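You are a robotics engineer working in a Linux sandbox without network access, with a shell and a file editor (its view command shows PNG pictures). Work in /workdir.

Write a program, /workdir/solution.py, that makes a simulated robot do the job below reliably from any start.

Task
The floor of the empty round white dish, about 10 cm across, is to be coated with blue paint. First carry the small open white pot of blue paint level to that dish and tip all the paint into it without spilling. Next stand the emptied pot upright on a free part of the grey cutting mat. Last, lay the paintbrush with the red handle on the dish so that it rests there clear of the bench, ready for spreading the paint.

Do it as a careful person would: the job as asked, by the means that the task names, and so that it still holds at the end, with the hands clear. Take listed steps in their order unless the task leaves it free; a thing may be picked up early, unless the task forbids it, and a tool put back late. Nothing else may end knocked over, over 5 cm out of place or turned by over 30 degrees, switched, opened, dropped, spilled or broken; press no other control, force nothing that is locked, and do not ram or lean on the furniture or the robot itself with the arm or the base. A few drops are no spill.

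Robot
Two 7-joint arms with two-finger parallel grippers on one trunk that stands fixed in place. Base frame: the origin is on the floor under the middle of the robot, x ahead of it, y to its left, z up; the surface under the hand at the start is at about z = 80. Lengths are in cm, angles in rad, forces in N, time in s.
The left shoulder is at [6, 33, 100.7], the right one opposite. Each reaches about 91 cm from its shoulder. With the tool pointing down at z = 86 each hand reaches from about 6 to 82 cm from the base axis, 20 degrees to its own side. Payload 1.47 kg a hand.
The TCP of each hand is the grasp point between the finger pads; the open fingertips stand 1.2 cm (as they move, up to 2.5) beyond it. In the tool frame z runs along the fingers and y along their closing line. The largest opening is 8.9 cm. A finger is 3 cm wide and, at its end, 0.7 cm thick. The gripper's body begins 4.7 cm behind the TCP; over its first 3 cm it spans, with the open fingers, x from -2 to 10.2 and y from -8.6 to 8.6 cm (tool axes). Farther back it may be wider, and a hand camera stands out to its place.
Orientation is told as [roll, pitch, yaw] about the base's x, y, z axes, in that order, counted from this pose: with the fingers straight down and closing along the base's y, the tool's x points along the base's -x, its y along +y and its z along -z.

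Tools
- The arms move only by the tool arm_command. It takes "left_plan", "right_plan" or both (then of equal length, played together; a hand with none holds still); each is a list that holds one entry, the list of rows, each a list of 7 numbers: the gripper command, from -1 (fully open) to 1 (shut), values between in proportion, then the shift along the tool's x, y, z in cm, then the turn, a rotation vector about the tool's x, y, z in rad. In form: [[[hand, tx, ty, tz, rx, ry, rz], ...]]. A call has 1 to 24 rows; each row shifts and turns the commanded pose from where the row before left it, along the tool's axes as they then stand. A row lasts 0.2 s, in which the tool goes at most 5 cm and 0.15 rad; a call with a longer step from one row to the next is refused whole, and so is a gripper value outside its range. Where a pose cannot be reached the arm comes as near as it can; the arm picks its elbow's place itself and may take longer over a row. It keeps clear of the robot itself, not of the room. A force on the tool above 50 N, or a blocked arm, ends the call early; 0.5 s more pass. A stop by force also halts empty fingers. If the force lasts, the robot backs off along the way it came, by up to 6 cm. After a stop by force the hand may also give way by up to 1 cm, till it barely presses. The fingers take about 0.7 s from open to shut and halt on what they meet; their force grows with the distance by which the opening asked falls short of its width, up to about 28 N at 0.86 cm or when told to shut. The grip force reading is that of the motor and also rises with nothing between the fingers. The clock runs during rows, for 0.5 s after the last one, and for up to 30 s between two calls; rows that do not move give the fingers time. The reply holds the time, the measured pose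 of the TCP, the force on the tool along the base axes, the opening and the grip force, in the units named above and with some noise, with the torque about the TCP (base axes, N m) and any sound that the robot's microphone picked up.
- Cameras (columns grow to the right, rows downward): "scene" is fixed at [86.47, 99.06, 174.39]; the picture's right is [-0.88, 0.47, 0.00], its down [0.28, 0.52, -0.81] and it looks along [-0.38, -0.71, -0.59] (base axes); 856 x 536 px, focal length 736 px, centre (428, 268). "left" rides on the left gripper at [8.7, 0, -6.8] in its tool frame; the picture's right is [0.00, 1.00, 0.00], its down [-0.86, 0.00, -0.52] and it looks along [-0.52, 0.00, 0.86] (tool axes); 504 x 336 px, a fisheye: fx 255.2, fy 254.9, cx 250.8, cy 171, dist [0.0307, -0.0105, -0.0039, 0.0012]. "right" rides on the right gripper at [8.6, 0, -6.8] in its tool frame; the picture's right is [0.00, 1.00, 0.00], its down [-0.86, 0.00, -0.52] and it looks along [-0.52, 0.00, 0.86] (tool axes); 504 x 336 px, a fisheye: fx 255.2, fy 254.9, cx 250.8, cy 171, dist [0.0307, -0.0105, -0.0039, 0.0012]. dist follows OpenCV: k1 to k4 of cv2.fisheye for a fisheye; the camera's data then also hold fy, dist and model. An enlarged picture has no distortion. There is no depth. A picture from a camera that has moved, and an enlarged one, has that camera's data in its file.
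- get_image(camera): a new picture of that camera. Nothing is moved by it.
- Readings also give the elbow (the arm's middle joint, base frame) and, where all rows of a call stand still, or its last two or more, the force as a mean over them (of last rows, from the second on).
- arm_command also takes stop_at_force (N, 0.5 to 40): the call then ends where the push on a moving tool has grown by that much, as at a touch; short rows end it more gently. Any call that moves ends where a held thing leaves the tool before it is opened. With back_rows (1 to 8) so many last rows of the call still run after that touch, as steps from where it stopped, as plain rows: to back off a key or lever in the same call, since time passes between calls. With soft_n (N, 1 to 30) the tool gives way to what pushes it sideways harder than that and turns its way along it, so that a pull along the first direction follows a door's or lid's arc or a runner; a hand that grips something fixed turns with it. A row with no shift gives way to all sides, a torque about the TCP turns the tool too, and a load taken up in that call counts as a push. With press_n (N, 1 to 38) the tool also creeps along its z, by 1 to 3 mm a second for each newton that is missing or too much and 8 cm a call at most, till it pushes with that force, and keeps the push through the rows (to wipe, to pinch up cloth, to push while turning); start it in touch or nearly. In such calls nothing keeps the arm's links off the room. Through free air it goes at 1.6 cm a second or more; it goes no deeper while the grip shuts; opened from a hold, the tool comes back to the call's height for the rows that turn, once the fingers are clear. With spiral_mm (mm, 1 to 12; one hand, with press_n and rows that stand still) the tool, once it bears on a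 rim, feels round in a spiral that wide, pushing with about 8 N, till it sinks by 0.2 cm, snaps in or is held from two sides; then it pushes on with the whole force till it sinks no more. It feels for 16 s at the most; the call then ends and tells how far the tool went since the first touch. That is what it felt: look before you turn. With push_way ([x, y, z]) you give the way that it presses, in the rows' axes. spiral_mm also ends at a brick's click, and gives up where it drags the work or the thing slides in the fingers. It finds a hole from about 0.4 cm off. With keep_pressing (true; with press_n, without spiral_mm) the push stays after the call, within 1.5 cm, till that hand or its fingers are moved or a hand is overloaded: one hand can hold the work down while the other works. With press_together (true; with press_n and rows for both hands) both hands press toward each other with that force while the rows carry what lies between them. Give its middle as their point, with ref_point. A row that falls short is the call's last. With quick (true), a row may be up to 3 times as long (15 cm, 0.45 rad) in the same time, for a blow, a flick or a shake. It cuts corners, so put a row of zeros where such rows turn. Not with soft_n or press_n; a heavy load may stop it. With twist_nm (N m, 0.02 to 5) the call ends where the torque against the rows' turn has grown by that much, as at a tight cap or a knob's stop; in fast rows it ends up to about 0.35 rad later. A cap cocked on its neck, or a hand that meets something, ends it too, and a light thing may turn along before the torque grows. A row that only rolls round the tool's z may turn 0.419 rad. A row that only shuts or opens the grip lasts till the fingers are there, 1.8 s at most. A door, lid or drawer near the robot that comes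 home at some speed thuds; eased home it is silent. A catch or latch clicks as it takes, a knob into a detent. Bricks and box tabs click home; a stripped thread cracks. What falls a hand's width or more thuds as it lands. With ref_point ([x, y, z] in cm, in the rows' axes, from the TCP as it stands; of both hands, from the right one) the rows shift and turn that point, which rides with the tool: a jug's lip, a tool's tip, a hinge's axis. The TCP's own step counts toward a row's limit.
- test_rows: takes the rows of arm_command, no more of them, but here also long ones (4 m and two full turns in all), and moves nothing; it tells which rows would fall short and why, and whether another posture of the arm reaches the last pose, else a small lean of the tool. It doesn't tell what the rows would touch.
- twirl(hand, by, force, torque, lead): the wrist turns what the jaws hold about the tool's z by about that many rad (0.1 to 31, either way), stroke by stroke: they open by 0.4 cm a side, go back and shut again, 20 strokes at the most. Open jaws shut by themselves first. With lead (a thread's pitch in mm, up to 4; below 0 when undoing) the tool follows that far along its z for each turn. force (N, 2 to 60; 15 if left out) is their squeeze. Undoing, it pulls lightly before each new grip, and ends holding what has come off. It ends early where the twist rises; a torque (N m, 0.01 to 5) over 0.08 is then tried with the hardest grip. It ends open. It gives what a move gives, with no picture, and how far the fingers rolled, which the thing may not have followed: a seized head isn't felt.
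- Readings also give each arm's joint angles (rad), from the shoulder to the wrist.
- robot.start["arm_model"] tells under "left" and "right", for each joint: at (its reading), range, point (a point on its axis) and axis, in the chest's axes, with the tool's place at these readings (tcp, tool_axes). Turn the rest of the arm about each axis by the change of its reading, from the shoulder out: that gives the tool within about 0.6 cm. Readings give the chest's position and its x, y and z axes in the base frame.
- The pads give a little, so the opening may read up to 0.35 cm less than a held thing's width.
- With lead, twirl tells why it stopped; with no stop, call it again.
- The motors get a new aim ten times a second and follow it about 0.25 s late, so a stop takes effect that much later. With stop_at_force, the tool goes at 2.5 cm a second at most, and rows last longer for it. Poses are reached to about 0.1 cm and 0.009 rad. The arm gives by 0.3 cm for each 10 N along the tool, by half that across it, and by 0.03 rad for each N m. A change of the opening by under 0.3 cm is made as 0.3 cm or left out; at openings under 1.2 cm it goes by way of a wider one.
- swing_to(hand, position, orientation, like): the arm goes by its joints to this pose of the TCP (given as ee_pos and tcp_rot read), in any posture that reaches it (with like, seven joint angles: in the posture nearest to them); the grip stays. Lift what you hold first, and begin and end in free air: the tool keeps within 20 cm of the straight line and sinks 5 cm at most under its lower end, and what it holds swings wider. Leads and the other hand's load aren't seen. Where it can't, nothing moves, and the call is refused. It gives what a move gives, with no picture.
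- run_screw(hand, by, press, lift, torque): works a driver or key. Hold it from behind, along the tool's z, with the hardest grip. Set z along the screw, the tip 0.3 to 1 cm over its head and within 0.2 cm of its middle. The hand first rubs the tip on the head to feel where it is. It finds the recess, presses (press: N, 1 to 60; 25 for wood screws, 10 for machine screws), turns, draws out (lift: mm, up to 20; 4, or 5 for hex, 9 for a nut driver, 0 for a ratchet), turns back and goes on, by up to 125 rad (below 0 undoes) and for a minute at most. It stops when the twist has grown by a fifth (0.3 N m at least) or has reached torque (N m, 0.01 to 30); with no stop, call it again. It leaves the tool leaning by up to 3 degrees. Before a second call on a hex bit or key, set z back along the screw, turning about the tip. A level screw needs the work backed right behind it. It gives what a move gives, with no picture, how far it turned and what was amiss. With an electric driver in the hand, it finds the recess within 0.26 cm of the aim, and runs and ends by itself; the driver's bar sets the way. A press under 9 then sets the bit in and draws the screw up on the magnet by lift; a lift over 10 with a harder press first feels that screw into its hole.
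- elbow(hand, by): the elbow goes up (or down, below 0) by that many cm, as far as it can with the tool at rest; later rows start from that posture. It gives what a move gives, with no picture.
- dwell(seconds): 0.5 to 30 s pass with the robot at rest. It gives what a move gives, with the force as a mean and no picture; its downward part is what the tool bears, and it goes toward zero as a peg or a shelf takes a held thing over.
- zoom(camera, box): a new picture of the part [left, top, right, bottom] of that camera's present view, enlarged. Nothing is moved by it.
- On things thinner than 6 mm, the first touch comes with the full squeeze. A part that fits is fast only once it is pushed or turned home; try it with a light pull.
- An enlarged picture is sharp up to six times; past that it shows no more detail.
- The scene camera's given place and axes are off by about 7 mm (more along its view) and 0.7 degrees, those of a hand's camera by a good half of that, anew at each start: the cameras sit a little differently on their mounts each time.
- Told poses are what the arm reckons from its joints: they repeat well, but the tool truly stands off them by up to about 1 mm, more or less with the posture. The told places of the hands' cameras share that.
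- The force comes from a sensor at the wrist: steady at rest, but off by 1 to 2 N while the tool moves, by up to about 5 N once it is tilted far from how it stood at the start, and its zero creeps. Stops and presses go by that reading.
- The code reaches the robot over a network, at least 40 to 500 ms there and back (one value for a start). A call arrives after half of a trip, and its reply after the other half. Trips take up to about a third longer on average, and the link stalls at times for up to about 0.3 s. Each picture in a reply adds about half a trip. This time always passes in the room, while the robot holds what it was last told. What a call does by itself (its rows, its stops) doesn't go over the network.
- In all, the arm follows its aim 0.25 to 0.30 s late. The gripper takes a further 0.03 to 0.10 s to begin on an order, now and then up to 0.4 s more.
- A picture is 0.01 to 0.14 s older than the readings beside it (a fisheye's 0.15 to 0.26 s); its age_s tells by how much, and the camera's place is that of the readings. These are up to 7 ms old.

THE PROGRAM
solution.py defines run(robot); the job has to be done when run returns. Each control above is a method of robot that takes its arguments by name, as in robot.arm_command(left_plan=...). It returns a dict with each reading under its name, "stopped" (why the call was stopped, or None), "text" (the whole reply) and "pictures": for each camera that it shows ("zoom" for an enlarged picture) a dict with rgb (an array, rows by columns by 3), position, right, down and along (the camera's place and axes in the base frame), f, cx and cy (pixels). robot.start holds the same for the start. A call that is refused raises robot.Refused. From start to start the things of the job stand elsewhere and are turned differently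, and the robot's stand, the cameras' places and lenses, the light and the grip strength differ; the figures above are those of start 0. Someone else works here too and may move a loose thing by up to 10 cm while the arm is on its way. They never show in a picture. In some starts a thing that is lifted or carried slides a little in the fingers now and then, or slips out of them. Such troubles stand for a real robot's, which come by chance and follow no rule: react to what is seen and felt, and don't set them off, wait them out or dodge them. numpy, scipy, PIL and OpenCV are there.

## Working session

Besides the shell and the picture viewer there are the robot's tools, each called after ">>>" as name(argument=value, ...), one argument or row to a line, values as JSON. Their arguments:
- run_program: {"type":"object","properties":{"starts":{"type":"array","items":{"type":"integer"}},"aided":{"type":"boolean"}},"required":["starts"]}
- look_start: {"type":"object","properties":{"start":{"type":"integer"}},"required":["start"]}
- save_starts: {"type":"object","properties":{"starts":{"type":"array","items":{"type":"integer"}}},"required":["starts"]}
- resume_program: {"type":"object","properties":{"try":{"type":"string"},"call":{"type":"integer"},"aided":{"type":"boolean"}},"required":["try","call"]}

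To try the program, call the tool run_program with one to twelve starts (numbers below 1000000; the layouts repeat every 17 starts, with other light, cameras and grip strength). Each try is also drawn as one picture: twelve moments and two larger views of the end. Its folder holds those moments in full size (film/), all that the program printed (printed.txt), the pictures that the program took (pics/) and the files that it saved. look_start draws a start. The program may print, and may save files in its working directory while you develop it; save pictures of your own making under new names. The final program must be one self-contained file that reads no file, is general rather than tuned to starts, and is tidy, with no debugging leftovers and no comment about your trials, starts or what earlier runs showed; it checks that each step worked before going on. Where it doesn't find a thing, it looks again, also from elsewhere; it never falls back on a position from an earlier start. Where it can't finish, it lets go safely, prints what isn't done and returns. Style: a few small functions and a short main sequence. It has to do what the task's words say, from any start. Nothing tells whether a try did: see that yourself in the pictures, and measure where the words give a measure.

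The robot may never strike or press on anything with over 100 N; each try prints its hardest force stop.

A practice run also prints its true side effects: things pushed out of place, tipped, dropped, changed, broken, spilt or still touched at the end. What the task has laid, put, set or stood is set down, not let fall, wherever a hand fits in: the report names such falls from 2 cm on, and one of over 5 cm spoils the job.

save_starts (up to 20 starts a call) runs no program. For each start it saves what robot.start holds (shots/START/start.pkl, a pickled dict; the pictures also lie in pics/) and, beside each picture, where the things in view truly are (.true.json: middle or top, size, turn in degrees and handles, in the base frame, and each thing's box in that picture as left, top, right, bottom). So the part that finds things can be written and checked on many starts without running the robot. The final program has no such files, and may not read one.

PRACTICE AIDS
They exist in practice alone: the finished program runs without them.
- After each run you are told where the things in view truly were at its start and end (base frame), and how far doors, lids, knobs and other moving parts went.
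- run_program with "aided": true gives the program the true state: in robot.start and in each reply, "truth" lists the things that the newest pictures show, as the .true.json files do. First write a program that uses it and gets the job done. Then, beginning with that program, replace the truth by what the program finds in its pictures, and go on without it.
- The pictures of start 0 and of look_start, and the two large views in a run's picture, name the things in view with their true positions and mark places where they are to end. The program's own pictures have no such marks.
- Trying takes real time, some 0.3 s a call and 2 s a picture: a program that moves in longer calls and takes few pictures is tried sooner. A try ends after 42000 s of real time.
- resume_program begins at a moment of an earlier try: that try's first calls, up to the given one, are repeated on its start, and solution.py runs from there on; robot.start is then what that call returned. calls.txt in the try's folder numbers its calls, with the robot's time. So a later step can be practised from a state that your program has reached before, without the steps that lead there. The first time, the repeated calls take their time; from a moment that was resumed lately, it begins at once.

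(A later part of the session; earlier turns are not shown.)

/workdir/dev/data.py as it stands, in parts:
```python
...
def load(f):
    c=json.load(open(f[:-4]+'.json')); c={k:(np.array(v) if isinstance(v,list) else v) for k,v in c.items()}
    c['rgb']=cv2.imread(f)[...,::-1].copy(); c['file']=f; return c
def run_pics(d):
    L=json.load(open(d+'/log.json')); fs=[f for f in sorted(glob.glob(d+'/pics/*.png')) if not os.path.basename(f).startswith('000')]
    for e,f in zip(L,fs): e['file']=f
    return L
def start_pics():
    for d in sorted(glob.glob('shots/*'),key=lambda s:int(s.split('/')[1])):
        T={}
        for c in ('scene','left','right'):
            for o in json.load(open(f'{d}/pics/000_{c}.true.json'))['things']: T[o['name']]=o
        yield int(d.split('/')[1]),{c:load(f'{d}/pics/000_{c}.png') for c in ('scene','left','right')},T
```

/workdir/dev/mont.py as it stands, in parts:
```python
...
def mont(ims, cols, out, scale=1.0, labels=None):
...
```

View /workdir/view/a.png

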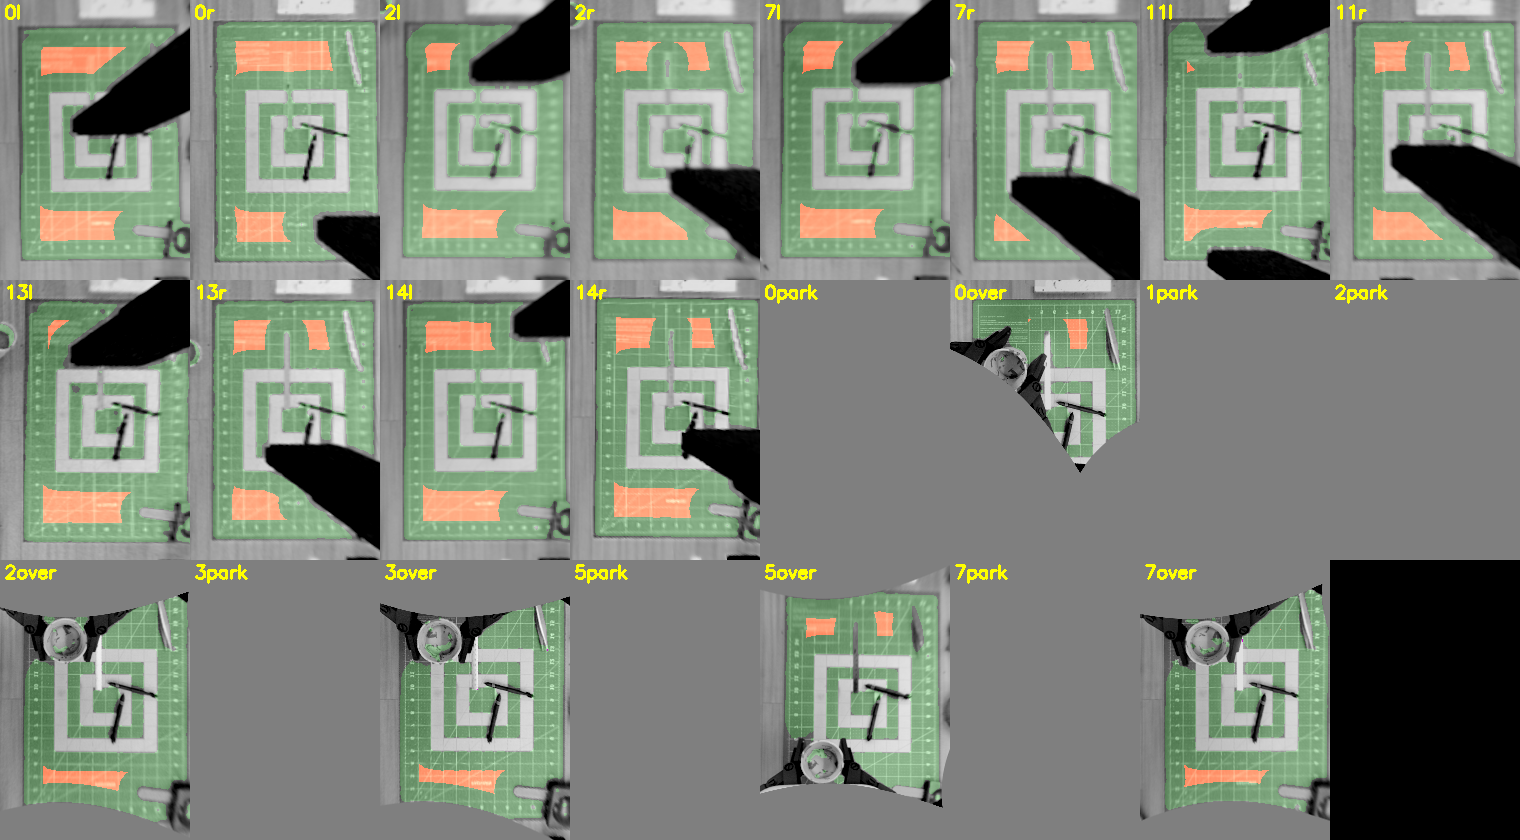

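```bash
cd /workdir && ls -la . dev && cat dev/a2.py
```

```text
.:
total 44
drwxr-xr-x  8 agent agent  4096 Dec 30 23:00 .
drwxr-xr-x 22 root  root   4096 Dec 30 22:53 ..
drwxr-xr-x  2 agent agent  4096 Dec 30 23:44 dev
drwxr-xr-x  2 agent agent  4096 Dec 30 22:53 pics
drwxr-xr-x 15 agent agent  4096 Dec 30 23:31 runs
drwxr-xr-x 19 agent agent  4096 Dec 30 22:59 shots
-rw-r--r--  1 agent agent 10682 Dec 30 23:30 solution.py
drwxr-xr-x  3 agent agent  4096 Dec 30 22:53 start0
drwxr-xr-x  2 agent agent  4096 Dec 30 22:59 view

dev:
total 92
drwxr-xr-x 2 agent agent  4096 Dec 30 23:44 .
drwxr-xr-x 8 agent agent  4096 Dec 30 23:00 ..
-rw-r--r-- 1 agent agent  8078 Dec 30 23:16 a1.py
-rw-r--r-- 1 agent agent 10682 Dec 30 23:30 a2.py
-rw-r--r-- 1 agent agent  2398 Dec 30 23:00 base.py
-rw-r--r-- 1 agent agent   784 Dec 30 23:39 data.py
-rw-r--r-- 1 agent agent  1247 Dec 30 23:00 e1.py
-rw-r--r-- 1 agent agent  2418 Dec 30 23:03 e2.py
-rw-r--r-- 1 agent agent  1565 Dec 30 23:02 k1.py
-rw-r--r-- 1 agent agent  1659 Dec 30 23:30 k2.py
-rw-r--r-- 1 agent agent  1234 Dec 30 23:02 kin.py
-rw-r--r-- 1 agent agent  1179 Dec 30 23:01 meas.py
-rw-r--r-- 1 agent agent   885 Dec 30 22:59 mont.py
-rw-r--r-- 1 agent agent  2050 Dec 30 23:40 p0.py
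-rw-r--r-- 1 agent agent  6419 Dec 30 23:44 see.py
-rw-r--r-- 1 agent agent  1000 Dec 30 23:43 t_brush.py
-rw-r--r-- 1 agent agent  1719 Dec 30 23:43 t_hand.py
-rw-r--r-- 1 agent agent   758 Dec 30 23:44 t_mat.py
-rw-r--r-- 1 agent agent  1289 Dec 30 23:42 t_round.py
import numpy as np, cv2, json
from scipy.spatial.transform import Rotation
BENCH=80.0; POT_R,POT_H=2.5,4.0; DISH_R,DISH_H=5.0,2.5
LEAN=np.radians(55); UP=np.array([0,0,1.]); GRASP=2.8
def ahead(h): return np.array([np.cos(h),np.sin(h),0.])
def axes(pose):
    return Rotation.from_euler('yz',[pose[4],pose[3]+np.pi]).as_matrix()@np.diag([-1.,1,-1])
def wrap(a): return (a+np.pi)%(2*np.pi)-np.pi

class Model:
    def __init__(s,start,name):
        m=start['arm_model'][name]; s.at=np.array(m['at']); s.low,s.high=np.array(m['range']).T
        s.points=np.array(m['point'])+start['chest position']; s.spins=np.array(m['axis'])
        s.tcp=np.array(m['tcp'])+start['chest position']; s.tool=np.array(m['tool_axes']).T
    def forward(s,q):
        R,t,P,A=np.eye(3),np.zeros(3),[],[]
        for point,spin,turn in zip(s.points,s.spins,Rotation.from_rotvec(s.spins*(q-s.at)[:,None]).as_matrix()):
            P.append(R@point+t); A.append(R@spin); t=t+R@(point-turn@point); R=R@turn
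        return R@s.tcp+t,R@s.tool,np.array(P),np.array(A)
    def solve(s,q,pose,n=12):
        S=axes(pose)
        for _ in range(n):
            p,R,P,A=s.forward(q); e=np.r_[(pose[:3]-p)/30,Rotation.from_matrix(S@R.T).as_rotvec()]
            J=np.vstack([np.cross(A,p-P).T/30,A.T])
            if np.abs(e).max()<5e-3:
                cols=np.linalg.norm(P[4:,None,:2]-[[0,0],[6,33],[6,-33]],axis=2).min()
                return q,min(np.minimum(q-s.low,s.high-q).min(),3*np.linalg.svd(J)[1][-1]-0.2,(cols-11)/15,(P[4,2]-BENCH-8)/10)
            d=J.T@np.linalg.solve(J@J.T+1e-3*np.eye(6),e); q=q+d*min(1,0.4/np.abs(d).max())
        return q,-1
    def track(s,q,way):
        worst=9
        for a,b in zip(way,way[1:]):
            n=int(max(np.abs((b-a)/[5,5,5,.2,.2])))+1
            for k in range(1,n+1):
                q,m=s.solve(q,a+(b-a)*k/n); worst=min(worst,m)
                if worst<0: return q,worst
        return q,worst

LOG=[]
class Hand:
    def __init__(s,robot,name):
        s.robot,s.name=robot,name; s.side=1 if name=='left' else -1
        s.shoulder=np.array([6.,33*s.side]); s.grip=-1.; s.model=Model(robot.start,name); s.pose=np.array([0,0,0,-s.side*np.pi,0.]); s.read(robot.start)
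    def read(s,r):
        s.reply=r; s.R=Rotation.from_euler('xyz',r[s.name+'_tcp_rot']).as_matrix()@np.diag([-1.,1,-1])
        h=np.arctan2(s.R[0,1],-s.R[1,1]); h=s.pose[3]+wrap(h-s.pose[3])
        s.pose=np.r_[r[s.name+'_ee_pos'],h,np.arctan2(s.R[:,2]@ahead(h),-s.R[2,2])]; s.width=r[s.name+'_grip_width']
    def at(s,xy,z,turn,lean):
        d=np.array(xy[:2])-s.shoulder
        return np.array([xy[0],xy[1],z,np.arctan2(d[1],d[0])+turn,lean])
    def posture(s,pose):
        az=s.at(pose,0,0,0)[3]; down=np.r_[pose[:4],0]
        q,_=s.model.solve(np.array([-s.side*az,0,0,2,0,1.3,s.side*(pose[3]-az)]),down,40)
        return s.model.track(q,[down,pose])[0]
    def swing(s,pose):
        q=s.posture(pose); s.pose[3]=pose[3]
        s.read(s.robot.swing_to(hand=s.name,position=pose[:3].tolist(),orientation=[0,float(pose[4]),float(wrap(pose[3]+np.pi))],like=q.tolist()))
        if s.reply['stopped'] or np.abs(q-s.reply[s.name+'_joint angles']).max()>0.3: print('swing',s.reply['stopped'],q.round(2),s.reply[s.name+'_joint angles'])
    def margin(s,way): return s.model.track(np.array(s.reply[s.name+'_joint angles']),[s.pose]+way)[1]
    def rows(s,path):
        p,R,out=s.pose[:3],s.R,[]
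        for q in path:
            S=axes(q); out.append([s.grip,*(R.T@(q[:3]-p)).tolist(),*Rotation.from_matrix(R.T@S).as_rotvec().tolist()]); p,R=q[:3],S
        return out
    def can(s,goals):
        path=[];a=s.pose
        for g in goals:
            n=int(max(abs(g[3]-a[3]),abs(g[4]-a[4]))/1.0)+1
            path+=[a+(g-a)*k/n for k in range(1,n+1)]; a=g
        t=s.robot.test_rows(**{s.name+'_plan':[s.rows(path)]})['text']
        if 'every row' not in t: print('  test',s.name,len(path),t[:170])
        return 'every row' in t
    def play(s,path,**kw):
        for i in range(0,len(path),24):
            s.read(s.robot.arm_command(**{s.name+'_plan':[s.rows(path[i:i+24])]},**kw))
            if s.reply['stopped']:
                ('as was asked' in s.reply['stopped']) or print('STOP',s.reply['clock'],s.reply['stopped'],s.reply[s.name+'_force'],s.pose.round(2),s.width); return s.reply['stopped']
        e=s.pose-path[-1]
        if np.abs(e[:3]).max()>0.3 or np.abs(e[3:]).max()>0.02: print('SHORT',e.round(2),s.reply['text'][:100])
    def go(s,goal,speed=1.0,**kw):
        d=goal-s.pose; n=max(3,int(np.ceil(1.6/speed*max(np.linalg.norm(d[:3])/4.5,np.linalg.norm(d[3:])/0.14))))
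        return s.play([s.pose+d*(1-np.cos(np.pi*k/n))/2 for k in range(1,n+1)],**kw)
    def jaws(s,width,step=0.5):
        g=lambda w:float(np.clip(1-2*w/8.9,-1,1))
        n=max(1,int(np.ceil(abs(width-s.width)/step))); rows=[[g(w),0,0,0,0,0,0] for w in np.linspace(s.width,width,n+1)[1:]]
        s.grip=g(width); s.read(s.robot.arm_command(**{s.name+'_plan':[rows+rows[-1:]]}))
    def look(s,tag,cam=None):
        r=s.robot.get_image(camera=cam or s.name)
        T={o['name']:o for o in r['truth'] if o['name'] in NAMES}
        for k,o in T.items():
            if k in W and k!=HELD[0] and np.linalg.norm(np.array(o.get('centre',o.get('top')))-W[k].get('centre',W[k].get('top')))>0.5: print('MOVED',tag,k,W[k].get('centre'),o.get('centre'),W[k]['yaw'],o['yaw'],'hand',s.pose[:3])
            W[k]=o
        LOG.append(dict(tag=tag,cam=cam or s.name,pose=s.pose.tolist(),width=s.width,truth=T,all=dict(W))); json.dump(LOG,open('log.json','w'))
        if HELD[0] in T:
            o=T[HELD[0]]; rel=np.r_[s.R.T@(np.array(o['centre'])-s.pose[:3]),(o['tilt']+(np.degrees(s.pose[4]-LEAN) if HELD[0]==POT else 0))/10]
            if 'gripped' in tag or np.abs(rel-HELD[1]).max()>0.25: HELD[1]=rel; print('  held',tag,s.reply['clock'],(s.R.T@(np.array(o['centre'])-s.pose[:3])).round(1),'tilt',o['tilt'],'lean',round(np.degrees(s.pose[4])),'w',s.width)
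POT,DISH,MAT,BRUSH=NAMES=['blue paint pot','white dish','cutting mat','red paintbrush']
W={}; HELD=[None,None]
def xy(n): return np.array(W[n].get('centre',W[n].get('top'))[:2])
def up(p,dz): return p+[0,0,dz,0,0]
def pour_pose(dish,heading,th):
    d=ahead(heading); lip=POT_R*(np.cos(th)*d-np.sin(th)*UP)+(POT_H-GRASP)*(np.sin(th)*d+np.cos(th)*UP)
    p=np.r_[dish,BENCH+DISH_H+0.6+POT_H*max(np.cos(th),0)]+0.3*d-lip; b=th-LEAN
    p[2]=max(p[2],BENCH+2.0-(7*np.cos(b)-10.4*np.sin(b)))
    return np.r_[p,heading,LEAN-th]
def park(h):
    h.go(np.r_[h.pose[:2],max(h.pose[2],102),h.pose[3:]])
    h.swing(h.at([30,55*h.side],112,-h.side*1.57,0))
def strain(h,pts): return max(abs(np.linalg.norm(p-h.shoulder)-42) for p in pts)
def run(robot):
    W.clear(); LOG.clear(); HELD[0]=None
    for o in robot.start['truth']:
        if o['name'] in NAMES: W[o['name']]=o
    hands=[Hand(robot,n) for n in ('left','right')]
    import time; t0=time.process_time(); plans=[]
    for h in hands:
      spot=xy(MAT)+[-7,h.side*12]
      for sgn in (-h.side,h.side):
        for t in (90,65,115):
            t=sgn*np.radians(t); g=h.at(xy(POT),BENCH+GRASP,t,LEAN); hp=h.at(xy(DISH),0,sgn*np.pi/2,0)[3]
            way=[up(g,16),g,up(g,4)]+[pour_pose(xy(DISH),hp,th) for th in (0,0.7,1.4,2.0,1.0,0)]+[h.at(spot,BENCH+GRASP+4,sgn*1.1,LEAN)]
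            pts=g[:3]+np.array([[0,6,0],[0,-6,0],[-5.6,0,-8],[-5.6,0,-12]])@axes(g).T
            if np.linalg.norm(pts[:,:2]-xy(DISH),axis=1).min()>7.5: plans.append((h.model.track(h.posture(way[0]),way)[1]+0.05*(sgn==-h.side),h,t,way))
    print([(round(m,2),h.name[0],round(np.degrees(t))) for m,h,t,w in plans if m>0],round(time.process_time()-t0,1))
    m,h,plan,way=max(plans,key=lambda p:p[0]); o=hands[1-hands.index(h)]; sgn=np.sign(plan); spot=xy(MAT)+[-7,h.side*12]
    park(o); o.look('park')
    h.swing(way[0]); h.can(way[1:]); h.look('high')
    for dz in (12,5,0):
        for k in range(3):
            p=xy(POT); h.go(h.at(p,BENCH+GRASP+dz,plan,LEAN),speed=0.6); h.look(f'pot{dz}')
            if np.linalg.norm(p-xy(POT))<0.4: break
            h.go(np.r_[h.pose[:2],BENCH+GRASP+max(dz,5),h.pose[3:]])
    h.jaws(5.8,1.0); h.jaws(4.0,0.35); HELD[0]=POT; h.look('gripped')
    if h.go(up(h.pose,3.5),speed=0.2): h.look('lost'); return
    h.look('lifted')
    for back in (7,0):
        hp=h.at(xy(DISH),0,sgn*np.pi/2,0)[3]; g=pour_pose(xy(DISH),hp,0); g[:3]-=back*ahead(hp); g[2]+=0.4*(back>0)
        if h.go(g,speed=0.45): h.look('lost'); return
        h.look(f'dish{back}')
    a=0
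    for b in (0.5,1.2,2.0):
        if h.play([pour_pose(xy(DISH),hp,t) for t in np.linspace(a,b,25)[1:]]): h.look('lost'); return
        a=b; h.look(f'tilt{b}')
    robot.dwell(seconds=3); h.look('drained')
    if h.play([pour_pose(xy(DISH),hp,t) for t in np.linspace(a,0,21)[1:]]): h.look('lost'); return
    h.look('righted')
    for t in (70,55,90,40):
        g=h.at(spot,BENCH+0.2+GRASP,sgn*np.radians(t),LEAN)
        if h.can([up(g,4),g]): break
    if h.go(up(g,4),speed=0.6): h.look('lost'); return
    h.look('overmat')
    h.go(up(g,1.0),speed=0.4); h.look('nearmat')
    h.go(up(g,-0.6),speed=0.1,stop_at_force=3); print('set',h.pose[2]-g[2],h.reply[h.name+'_force']); h.look('down')
    h.jaws(8.0,0.6); HELD[0]=None; h.go(up(h.pose,9),speed=0.5); h.look('released')
    h.go(np.r_[h.pose[:2]-[8,0],102,h.pose[3],0]); h.look('leaving')
    h2,o=sorted(hands,key=lambda h:strain(h,[xy(BRUSH),xy(DISH)]))
    if h2 is not h: park(h)
    h=h2
    def over(z):
        g=h.at(xy(BRUSH),z,0,0); t=wrap(2*(np.radians(W[BRUSH]['yaw'])-g[3]+h.side*0.9))/2-h.side*0.9; g[3]+=t; return g,t
    h.jaws(5,9); h.swing(over(100)[0])
    for z in (100,90,85):
        for k in range(3):
            p=xy(BRUSH); h.go(over(z)[0]); h.look(f'brush{z}')
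            if np.linalg.norm(p-xy(BRUSH))<0.4: break
    h.jaws(2.0,9); g,t=over(83.2); h.go(g,speed=0.4); h.look('brushlow')
    h.go(up(g,-1.5),speed=0.06,stop_at_force=3); print('touch',h.pose[2],h.reply[h.name+'_force'])
    h.go(up(h.pose,0.3),speed=0.2); h.jaws(0,0.5); zg=h.pose[2]; HELD[0]=BRUSH; h.look('bgripped')
    if h.go(up(h.pose,4.5),speed=0.3): h.look('lost'); h.look('lost','scene'); return
    h.look('blifted')
    for k in range(2):
        if h.go(h.at(xy(DISH),zg+4.5,t,0),speed=0.6): h.look('lost'); h.look('lost','scene'); return
        h.look('boverdish')
    h.go(np.r_[h.pose[:2],zg+2.3,h.pose[3:]],speed=0.08,stop_at_force=2.5); print('lay',h.pose[2]-zg,h.reply[h.name+'_force']); h.look('bdown')
    h.jaws(1.6,0.4); HELD[0]=None; robot.dwell(seconds=1); h.look('bopen')
    h.jaws(3.0,0.7); h.go(up(h.pose,8),speed=0.4); h.look('bleft'); park(h); robot.dwell(seconds=3); h.look('end','scene')
```

```bash
cd /workdir && cat dev/see.py && cat dev/t_hand.py && cat dev/t_mat.py && cat dev/data.py && cat dev/mont.py
```

```text
class View:
    """A picture whose colours are log ratios to the wood of the bench."""

    def __init__(self, picture):
        self.camera = picture
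        self.eye = np.array(picture["position"])
        logs = np.log(picture["rgb"].astype(np.float32) + 4)
        lit = logs[::4, ::4][logs[::4, ::4, 1] > np.log(45)]
        warmth = lit[:, 0] - lit[:, 2]
        low, high = np.percentile(warmth, [78, 94])
        red, green, blue = (logs - np.median(lit[(warmth >= low) & (warmth <= high)], 0)).transpose(2, 0, 1)
        black = (blue < -0.55) & (np.abs(blue - red - 0.45) < 0.3)
        black = cv2.morphologyEx(black.astype(np.uint8), cv2.MORPH_OPEN, np.ones((11, 11)))
        seen = 1 - cv2.dilate(black, np.ones((5, 5)))
        self.tones = np.dstack([blue - red, red - green, blue, seen]).astype(np.float32)

    def sample(self, points):
        """Coolness, redness, paleness and visibility at a 2-D array of points in the base frame."""
        c = self.camera
        x, y, z = np.moveaxis((points - self.eye) @ np.array([c["right"], c["down"], c["along"]]).T, -1, 0)
        scale = 1 / np.maximum(z, 1e-3)
        if "dist" in c:
            off = np.hypot(x, y) + 1e-9
            angle = np.minimum(np.arctan2(off, z), 1.5)
            scale = angle * np.polyval([*c["dist"][::-1], 1], angle ** 2) / off
        u, v = c["cx"] - 0.5 + c["f"] * x * scale, c["cy"] - 0.5 + c.get("fy", c["f"]) * y * scale
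        tones = cv2.remap(self.tones, u.astype(np.float32), v.astype(np.float32), cv2.INTER_LINEAR)
        return (*np.moveaxis(tones[..., :3], -1, 0), tones[..., 3] > 0.99)


def grid(area, z, step):
    """Points of a level plane over area = (x0, y0, x1, y1)."""
    x, y = np.meshgrid(np.arange(area[0], area[2], step), np.arange(area[1], area[3], step))
    return np.dstack([x, y, np.full_like(x, z)])


def around(xy, half):
    return xy[0] - half, xy[1] - half, xy[0] + half, xy[1] + half


def ring(inner, outer, step):
    """A kernel that averages over a ring, and the direction of each of its cells."""
    n = int(outer / step) + 1
    y, x = np.mgrid[-n:n + 1, -n:n + 1] * step
    cells = (np.hypot(x, y) >= inner) & (np.hypot(x, y) <= outer)
    return cells / cells.sum(), np.arctan2(y, x)


def spread(image, kernel):
    return cv2.filter2D(image.astype(np.float32), -1, kernel, borderType=cv2.BORDER_CONSTANT)


def ramp(value, low, high):
    return np.clip((value - low) / (high - low), 0, 1)



def rim_map(pale, seen, radii, step):
    """For each cell, how much of a bright circle's outer edge lies round it, and that circle's radius."""
    gy, gx = np.gradient(cv2.GaussianBlur(pale, (0, 0), 0.8), step)
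    weight = cv2.erode(seen.astype(np.uint8), np.ones((3, 3))) / (np.hypot(gx, gy) + 0.3)
    maps = []
    for radius in radii:
        circle, angle = ring(radius - 0.7 * step, radius + 0.7 * step, step)
        edge = -spread(gx * weight, circle * np.cos(angle)) - spread(gy * weight, circle * np.sin(angle))
        maps.append(edge / np.maximum(spread(seen, circle), 0.6))
    return np.max(maps, 0), np.take(radii, np.argmax(maps, 0))


def find_round(view, radius, z, area, step, painted=False):
    """Centre and score of the best match of a white-rimmed vessel whose rim lies at height z."""
    points = grid(np.add(area, np.array([-1, -1, 1, 1]) * (radius + 3)), z, step)
    cool, _, pale, seen = view.sample(points)
    rim, _ = rim_map(pale, seen, radius * np.array([0.96, 1, 1.04]), step)
    paint = seen * ramp(cool, 0.65, 0.9)
    vessel = np.maximum(seen * ramp(cool, 0.15, 0.3) * ramp(pale, -0.05, 0.2), paint)
    inside, outside = ring(0, radius, step)[0], ring(radius + 1.2, radius + 2.6, step)[0]
    body = spread(vessel, inside) / np.maximum(spread(seen, inside), 0.6) - spread(vessel, outside)
    score = 0.7 * rim + 0.3 * body
    if painted:
        score = 0.4 * (rim + body) + 0.2 * ramp(spread(paint, inside), 0, 0.2) - 2 * spread(paint, outside)
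        score *= ramp(spread(paint, inside), 0, 0.05)
    margin = int((radius + 3) / step)
    score, points = score[margin:-margin, margin:-margin], points[margin:-margin, margin:-margin]
    best = np.unravel_index(score.argmax(), score.shape)
    return points[best][:2], float(score[best])


def find_handle(view, z, area, step):
    """The tail and the ferrule end of the red handle, as they would lie at height z, or None."""
    points = grid(area, z, step)
    cool, red, _, seen = view.sample(points)
    crimson = cv2.GaussianBlur(seen * (1.5 * red + 0.5 * cool), (0, 0), 0.1 / step)
    joined = cv2.morphologyEx((crimson > 0.12).astype(np.uint8), cv2.MORPH_CLOSE, np.uint8(ring(0, 0.9, step)[0] > 0))
    _, labels, stats, _ = cv2.connectedComponentsWithStats(joined)
    found = []
    for label in np.flatnonzero(stats[1:, cv2.CC_STAT_AREA] * step ** 2 > 2) + 1:
        blob, weight = points[labels == label], np.maximum(crimson[labels == label], 0)
        middle = np.average(blob, 0, weight)
        along, across = np.linalg.svd((blob - middle) * np.sqrt(weight)[:, None], full_matrices=False)[2][:2]
        reach = (blob - middle) @ along
        if abs(np.ptp(reach) - HANDLE) < 4 and np.std((blob - middle) @ across) < 0.45:
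            ends = middle + np.outer([reach.min(), reach.max()], along)
            beyond = ends[:, None] + np.outer([-1, 1], np.linspace(0.4, 2, 9))[..., None] * along
            cool, _, pale, _ = view.sample(beyond)
            found.append((abs(np.ptp(reach) - HANDLE), ends,(reach.min()+reach.max())/2, np.mean(cool,1), np.std((blob - middle) @ across)))
    return min(found, key=lambda f: f[0]) if found else None
HANDLE=13.4


def mat_room(view, area, step=0.2):
    """Points of the mat's plane and, for each, the radius of bare grey mat round it."""
    points = grid(area, 80.2, step)
    cool, red, pale, seen = view.sample(points)
    cool, red, pale = (cv2.medianBlur(np.ascontiguousarray(tone), 5) for tone in (cool, red, pale))
    grey = seen & (np.abs(cool - 0.6) < 0.16) & (np.abs(red + 0.24) < 0.1) & (np.abs(pale + 0.1) < 0.4)
    if not grey.any(): return points, grey*0., grey
    level = cv2.medianBlur(np.uint8(np.clip(np.where(grey, pale, np.median(pale[grey])) * 100 + 128, 0, 255)), 41)
    grey &= np.abs(pale - (level - 128.0) / 100 - 0.03) < 0.22
    grey = cv2.medianBlur(grey.astype(np.uint8), 5)
    return points, step * cv2.distanceTransform(np.pad(grey, 1), cv2.DIST_L2, 5)[1:-1, 1:-1], grey
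import sys; sys.path.insert(0,'dev')
from data import *; from mont import mont
exec(open('dev/a2.py').read().split('class Model')[0])
exec(open('dev/see.py').read())
np.set_printoptions(precision=2,suppress=True,linewidth=200)
def circle_in_view(view,centre,R,radii,sign,span):
    step=0.06; flat=grid(around((0,0),span+max(radii)+0.3),0,step); points=centre+flat@R.T
    cool,_,pale,seen=view.sample(points)
    score,size=rim_map(sign*pale,seen,radii,step); score[np.hypot(flat[...,0],flat[...,1])>span]=-1
    b=np.unravel_index(score.argmax(),score.shape); return points[b],size[b],score[b],cool,pale
import time
for d in sorted(glob.glob('runs/006*')+['runs/004_start15']):
    print(d); ref=None
    for e in run_pics(d):
        if e['tag'] in 'gripped dish7 tilt1.2 drained righted nearmat'.split():
            pose=np.array(e['pose']); S=axes(pose); v=View(load(e['file'])); o=e['truth'][POT:='blue paint pot']
            P=Rotation.from_euler('yz',[LEAN-pose[4],pose[3]]).as_matrix()  # nominal pot axes
            t0=time.time()
            p,r,sc,cool,pale=circle_in_view(v,pose[:3]+1.2*P[:,2],P,np.arange(2.2,2.85,0.05),1,2.0)
            rim=v.eye+(p-v.eye)*2.5/r
            p2,r2,sc2,_,_=circle_in_view(v,rim,P,np.arange(1.5,2.15,0.05),-1,0.9)
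            fl=v.eye+(p2-v.eye)*2.25/r2; ax=(rim-fl)@P
            tt=o['tilt']-np.degrees(LEAN-pose[4])
            c=v.sample(rim+grid(around((0,0),1.2),0,0.1)@P.T)[0]
            print(f"  {e['tag']:8} rim",(rim-pose[:3])@P,f'{sc:.2f} true c',(np.array(o['centre'])-pose[:3])@P,f'tilt {tt:3.0f} | pitch {np.degrees(np.arctan2(ax[0],ax[2])):5.1f} roll {np.degrees(np.arctan2(ax[1],ax[2])):5.1f} D {ax[2]:.1f} {sc2:.2f} | cool',np.percentile(c,[25,50]))
import sys; sys.path.insert(0,'dev')
from data import *; from mont import mont
exec(open('dev/see.py').read())
ims=[];lb=[]
def show(pic,m,l):
    v=View(pic); P,room,grey=mat_room(v,(m[0]-20,m[1]-28,m[0]+18,m[1]+28)); pale=v.sample(P)[2]
    im=cv2.cvtColor(np.clip(pale*127+127,0,255).astype('uint8'),cv2.COLOR_GRAY2BGR); im[grey>0,1]+=40; im[room>3.8,2]=255
    ims.append(im); lb.append(l)
for s,pics,T in start_pics():
    if s in (0,2,7,11,13,14):
        for c in ('left','right'): show(pics[c],T['cutting mat']['top'],f'{s}{c[0]}')
for d in sorted(glob.glob('runs/006*'))[:6]:
    for e in run_pics(d):
        if e['tag'] in ('park','overmat'): show(load(e['file']),e['all']['cutting mat']['top'],d[-1]+e['tag'][:4])
mont(ims,8,'view/a.png',1.0,lb)
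import json,glob,cv2,numpy as np,pickle,os
def load(f):
    c=json.load(open(f[:-4]+'.json')); c={k:(np.array(v) if isinstance(v,list) else v) for k,v in c.items()}
    c['rgb']=cv2.imread(f)[...,::-1].copy(); c['file']=f; return c
def run_pics(d):
    L=json.load(open(d+'/log.json')); fs=[f for f in sorted(glob.glob(d+'/pics/*.png')) if not os.path.basename(f).startswith('000')]
    for e,f in zip(L,fs): e['file']=f
    return L
def start_pics():
    for d in sorted(glob.glob('shots/*'),key=lambda s:int(s.split('/')[1])):
        T={}
        for c in ('scene','left','right'):
            for o in json.load(open(f'{d}/pics/000_{c}.true.json'))['things']: T[o['name']]=o
        yield int(d.split('/')[1]),{c:load(f'{d}/pics/000_{c}.png') for c in ('scene','left','right')},T
import cv2, numpy as np, sys
def mont(ims, cols, out, scale=1.0, labels=None):
    h=max(i.shape[0] for i in ims); w=max(i.shape[1] for i in ims)
    rows=(len(ims)+cols-1)//cols
    M=np.zeros((rows*h,cols*w,3),np.uint8)
    for k,i in enumerate(ims):
        if i.ndim==2: i=cv2.cvtColor(i,cv2.COLOR_GRAY2BGR)
        i=i.copy()
        if labels: cv2.putText(i,str(labels[k]),(4,18),cv2.FONT_HERSHEY_SIMPLEX,0.6,(0,255,255),2)
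        r,c=divmod(k,cols); M[r*h:r*h+i.shape[0],c*w:c*w+i.shape[1]]=i
    if scale!=1: M=cv2.resize(M,None,fx=scale,fy=scale,interpolation=cv2.INTER_AREA if scale<1 else cv2.INTER_CUBIC)
    cv2.imwrite(out,M)
if __name__=='__main__':
    out=sys.argv[1]; cols=int(sys.argv[2]); sc=float(sys.argv[3]); fs=sys.argv[4:]
    mont([cv2.imread(f) for f in fs],cols,out,sc,[f.split('/')[-1][:-4] if not f.startswith('shots') else f.split('/')[1] for f in fs])
```

View /workdir/start0/pics/000_scene.png

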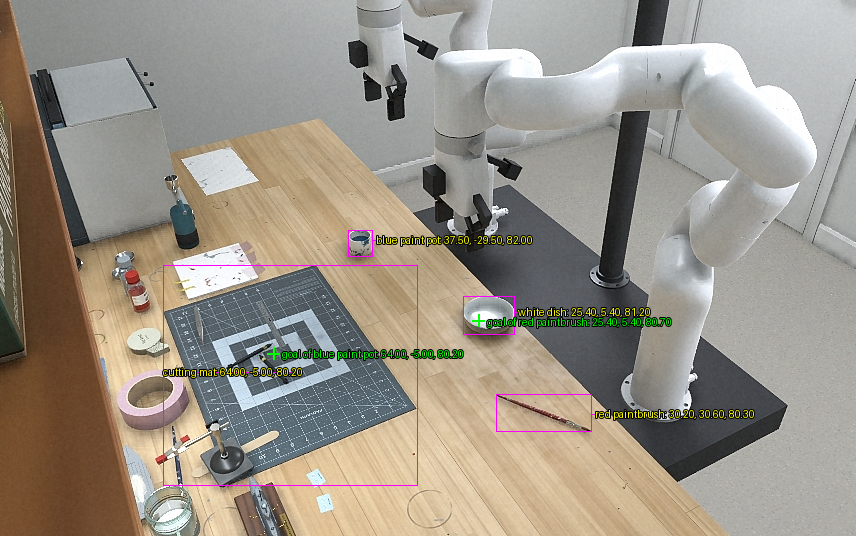

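```bash
cd /workdir && ls runs runs/006_start2 runs/006_start2/pics | head -120; cat dev/t_round.py dev/t_brush.py; python3 - <<'E'
import json
for o in json.load(open('shots/0/pics/000_scene.true.json'))['things']: print(o)
E
```

```text
runs:
002_start11
003_start11
004_start0
004_start15
005_start0
006_start0
006_start1
006_start2
006_start3
006_start5
006_start7
006_start8
006_start9

runs/006_start2:
calls.txt
film
film.png
log.json
pics
printed.txt
solution.py

runs/006_start2/pics:
000_left.json
000_left.png
000_right.json
000_right.png
000_scene.json
000_scene.png
003_left.json
003_left.png
007_right.json
007_right.png
009_right.json
009_right.png
011_right.json
011_right.png
014_right.json
014_right.png
018_right.json
018_right.png
020_right.json
020_right.png
024_right.json
024_right.png
026_right.json
026_right.png
029_right.json
029_right.png
032_right.json
032_right.png
035_right.json
035_right.png
037_right.json
037_right.png
040_right.json
040_right.png
043_right.json
043_right.png
046_right.json
046_right.png
048_right.json
048_right.png
052_right.json
052_right.png
055_right.json
055_right.png
063_left.json
063_left.png
065_left.json
065_left.png
067_left.json
067_left.png
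071_left.json
071_left.png
076_left.json
076_left.png
078_left.json
078_left.png
081_left.json
081_left.png
083_left.json
083_left.png
085_left.json
085_left.png
089_left.json
089_left.png
092_left.json
092_left.png
098_scene.json
098_scene.png
import sys; sys.path.insert(0,'dev')
from data import *
exec(open('dev/see.py').read())
np.set_printoptions(precision=2,suppress=True,linewidth=200)
AREA=(15,-62,66,62)
import time; t0=time.time()
for s,pics,T in start_pics():
    out=[]
    for n,R,z in (('blue paint pot',2.5,84),('white dish',4.95,82.5)):
        for c,pic in pics.items():
            p,sc=find_round(View(pic),R,z,AREA,0.2,R<3); e=np.linalg.norm(p-T[n]['centre'][:2])
            out.append(f'{e:5.1f} {sc:.2f}'+('*' if e>2.5 else ' '))
    print(f'{s:2}','|'.join(out))
print(time.time()-t0)
S={}
for d in sorted(glob.glob('runs/006*')+['runs/004_start15']):
    for e in run_pics(d):
        for n,R,H,tags in (('blue paint pot',2.5,2,'high pot12 pot5 pot0 released leaving'),('white dish',4.95,1.3,'dish7 dish0 tilt0.5 righted boverdish bleft')):
            if e['tag'] in tags.split():
                c=np.array(e['all'][n]['centre']); p,sc=find_round(View(load(e['file'])),R,c[2]+H,around(c,12),0.1,R<3 and e['tag'][0] in 'hp'); sc2=find_round(View(load(e['file'])),R,c[2]+H,around(c+[0,22*(1 if R<3 else -1),0],10),0.1,R<3 and e['tag'][0] in 'hp')[1]
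                S.setdefault(e['tag'],[]).append(f'{np.linalg.norm(p-c[:2]):4.1f} {sc:.2f} {sc2:.2f}')
for k,v in S.items(): print(f'{k:9}','|'.join(v[:11]))
import sys; sys.path.insert(0,'dev')
from data import *
exec(open('dev/see.py').read())
np.set_printoptions(precision=2,suppress=True,linewidth=200)
def rep(f,b):
    if f is None: return '      none                   '
    _,ends,tap,cool,w=f; d=ends[1]-ends[0]; L=np.linalg.norm(d); d/=L; a=np.radians(b['yaw']); u=np.array([np.cos(a),np.sin(a),0]); sg=np.sign(u@d); o=ends.mean(0)-b['centre']
    return f"L{L:4.1f} al{o@u:5.1f} ac{np.cross(o,u)[2]:4.1f} tp{tap*sg:5.2f} c{(cool[1]-cool[0])*sg:5.2f}"
for s,pics,T in start_pics():
    print(f'{s:2}','|'.join(rep(find_handle(View(p),80.35,(15,-62,66,62),0.15),T['red paintbrush']) for p in pics.values()))
for d in sorted(glob.glob('runs/006*')+['runs/004_start15']):
    o=[rep(find_handle(View(load(e['file'])),e['all']['red paintbrush']['centre'][2],around(e['all']['red paintbrush']['centre'],18),0.1),e['all']['red paintbrush']) for e in run_pics(d) if e['tag'] in('brush100','brush90','brush85','bleft')]
    if o: print(d[-2:],'|'.join(o))
{'name': 'blue paint pot', 'centre': [37.5, -29.5, 82.0], 'size': [5.0, 5.0, 4.0], 'yaw': -106.0, 'tilt': 0, 'foot_top_z': [80.0, 84.0], 'box': [348, 230, 372, 256]}
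{'name': 'white dish', 'centre': [25.4, 5.4, 81.2], 'size': [10.0, 9.8, 2.5], 'yaw': 12.0, 'tilt': 0, 'foot_top_z': [80.0, 82.5], 'box': [463, 296, 514, 334]}
{'name': 'cutting mat', 'top': [64.0, -5.0, 80.2], 'size': [40.0, 24.0], 'yaw': -90.0, 'box': [163, 265, 417, 485]}
{'name': 'red paintbrush', 'centre': [30.2, 30.6, 80.3], 'size': [17.4, 0.7, 0.7], 'yaw': 122.0, 'tilt': 1, 'foot_top_z': [79.9, 80.8], 'box': [496, 394, 591, 431]}
```

```bash
cd /workdir && python3 - <<'E'
import sys; sys.path.insert(0,'dev')
from data import *; from mont import mont
L=run_pics('runs/006_start2')
mont([cv2.resize(cv2.imread(e['file']),(504,336)) for e in L],6,'view/a.png',0.62,[e['tag'] for e in L])
E
cat runs/006_start2/printed.txt; tail -5 runs/006_start2/calls.txt; python3 - <<'E'
import sys; sys.path.insert(0,'/workdir/dev')
import os; os.chdir('/workdir')
from data import *
for s,p,T in start_pics():
    import pickle
    st=pickle.load(open(f'shots/{s}/start.pkl','rb'))
    print(s,'pot',T['blue paint pot']['centre'][:2],'dish',T['white dish']['centre'][:2],'brush',T['red paintbrush']['centre'][:2],T['red paintbrush']['yaw'],'mat',T['cutting mat']['top'][:2],'L',np.round(st['left_ee_pos']),'R',np.round(st['right_ee_pos']))
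E
```

```text
[(np.float64(0.42), 'r', 90), (np.float64(0.43), 'r', 65), (np.float64(0.21), 'r', 115), (np.float64(0.36), 'r', -90), (np.float64(0.35), 'r', -65), (np.float64(0.35), 'r', -115)] 0.3
  held gripped 17.4 [-0.7 -0.   0.5] tilt 0 lean 55 w 4.9
set 0.030000000000001137 [1.0, -2.3, 0.0]
touch 82.52 [0.1, 0.1, 0.3]
  held bgripped 96.0 [0.  0.  2.5] tilt 1 lean 0 w 0.68
lay 2.4099999999999966 [0.1, 0.3, 0.4]
75 115.4 s get_image
76 117.0 s arm_command
77 119.6 s swing_to
78 123.3 s dwell
79 123.5 s get_image
0 pot [37.5, -29.5] dish [25.4, 5.4] brush [30.2, 30.6] 122.0 mat [64.0, -5.0] L [ 37.  13. 110.] R [ 35. -17. 120.]
1 pot [37.4, -23.5] dish [50.1, -3.2] brush [47.9, 44.7] 171.0 mat [74.0, 0.0] L [ 34.  20. 114.] R [ 37. -12. 110.]
2 pot [47.0, -24.9] dish [30.9, -11.9] brush [41.3, 16.2] 77.0 mat [69.0, 0.0] L [ 37.  12. 118.] R [ 33. -22. 120.]
3 pot [34.7, -3.3] dish [36.6, 13.3] brush [42.5, 29.2] 116.0 mat [74.0, 5.0] L [ 38.  26. 113.] R [ 39.  -7. 118.]
4 pot [41.5, -10.1] dish [31.4, 8.4] brush [51.3, 31.4] 25.0 mat [69.0, 0.0] L [ 38.  26. 110.] R [ 38.  -8. 113.]
5 pot [34.9, -11.9] dish [33.9, 20.7] brush [38.3, 40.9] -14.0 mat [69.0, 0.0] L [ 33.  33. 117.] R [ 39.  -6. 120.]
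6 pot [30.4, -25.1] dish [40.6, 2.9] brush [51.5, 16.6] -91.0 mat [69.0, -5.0] L [ 37.  11. 115.] R [ 36. -16. 114.]
7 pot [44.7, -19.7] dish [32.1, -15.8] brush [45.7, 14.6] 52.0 mat [69.0, -5.0] L [ 38.  11. 119.] R [ 32. -23. 115.]
8 pot [29.4, -31.7] dish [27.9, -9.0] brush [34.3, 41.3] -145.0 mat [64.0, 0.0] L [ 36.  16. 114.] R [ 35. -18. 117.]
9 pot [29.4, -10.1] dish [42.9, -6.8] brush [47.7, 25.5] -98.0 mat [69.0, 5.0] L [ 36.  16. 117.] R [ 36. -15. 113.]
10 pot [32.4, -20.2] dish [46.9, -7.6] brush [44.7, 26.0] -112.0 mat [69.0, -5.0] L [ 36.  15. 117.] R [ 36. -16. 118.]
11 pot [48.5, -36.9] dish [32.1, -14.8] brush [45.3, 1.7] 97.0 mat [69.0, 0.0] L [ 39.   3. 107.] R [ 29. -26. 120.]
12 pot [31.7, 5.9] dish [32.1, 21.7] brush [43.4, 47.7] -103.0 mat [69.0, 5.0] L [ 45.  49. 113.] R [ 39.  -1. 118.]
13 pot [46.7, -8.8] dish [30.5, -14.6] brush [40.9, 28.9] -22.0 mat [69.0, 5.0] L [ 36.  15. 110.] R [ 37. -12. 113.]
14 pot [43.3, -38.8] dish [32.9, -11.6] brush [45.2, 38.0] -2.0 mat [64.0, 0.0] L [ 38.   8. 118.] R [ 34. -20. 115.]
15 pot [42.3, 4.1] dish [43.6, 24.7] brush [39.0, 47.0] 151.0 mat [69.0, 5.0] L [ 32.  33. 119.] R [ 39.   2. 116.]
16 pot [38.3, -17.7] dish [40.5, 0.1] brush [44.0, 16.9] -36.0 mat [69.0, -5.0] L [ 35.  18. 110.] R [ 35. -18. 113.]
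```

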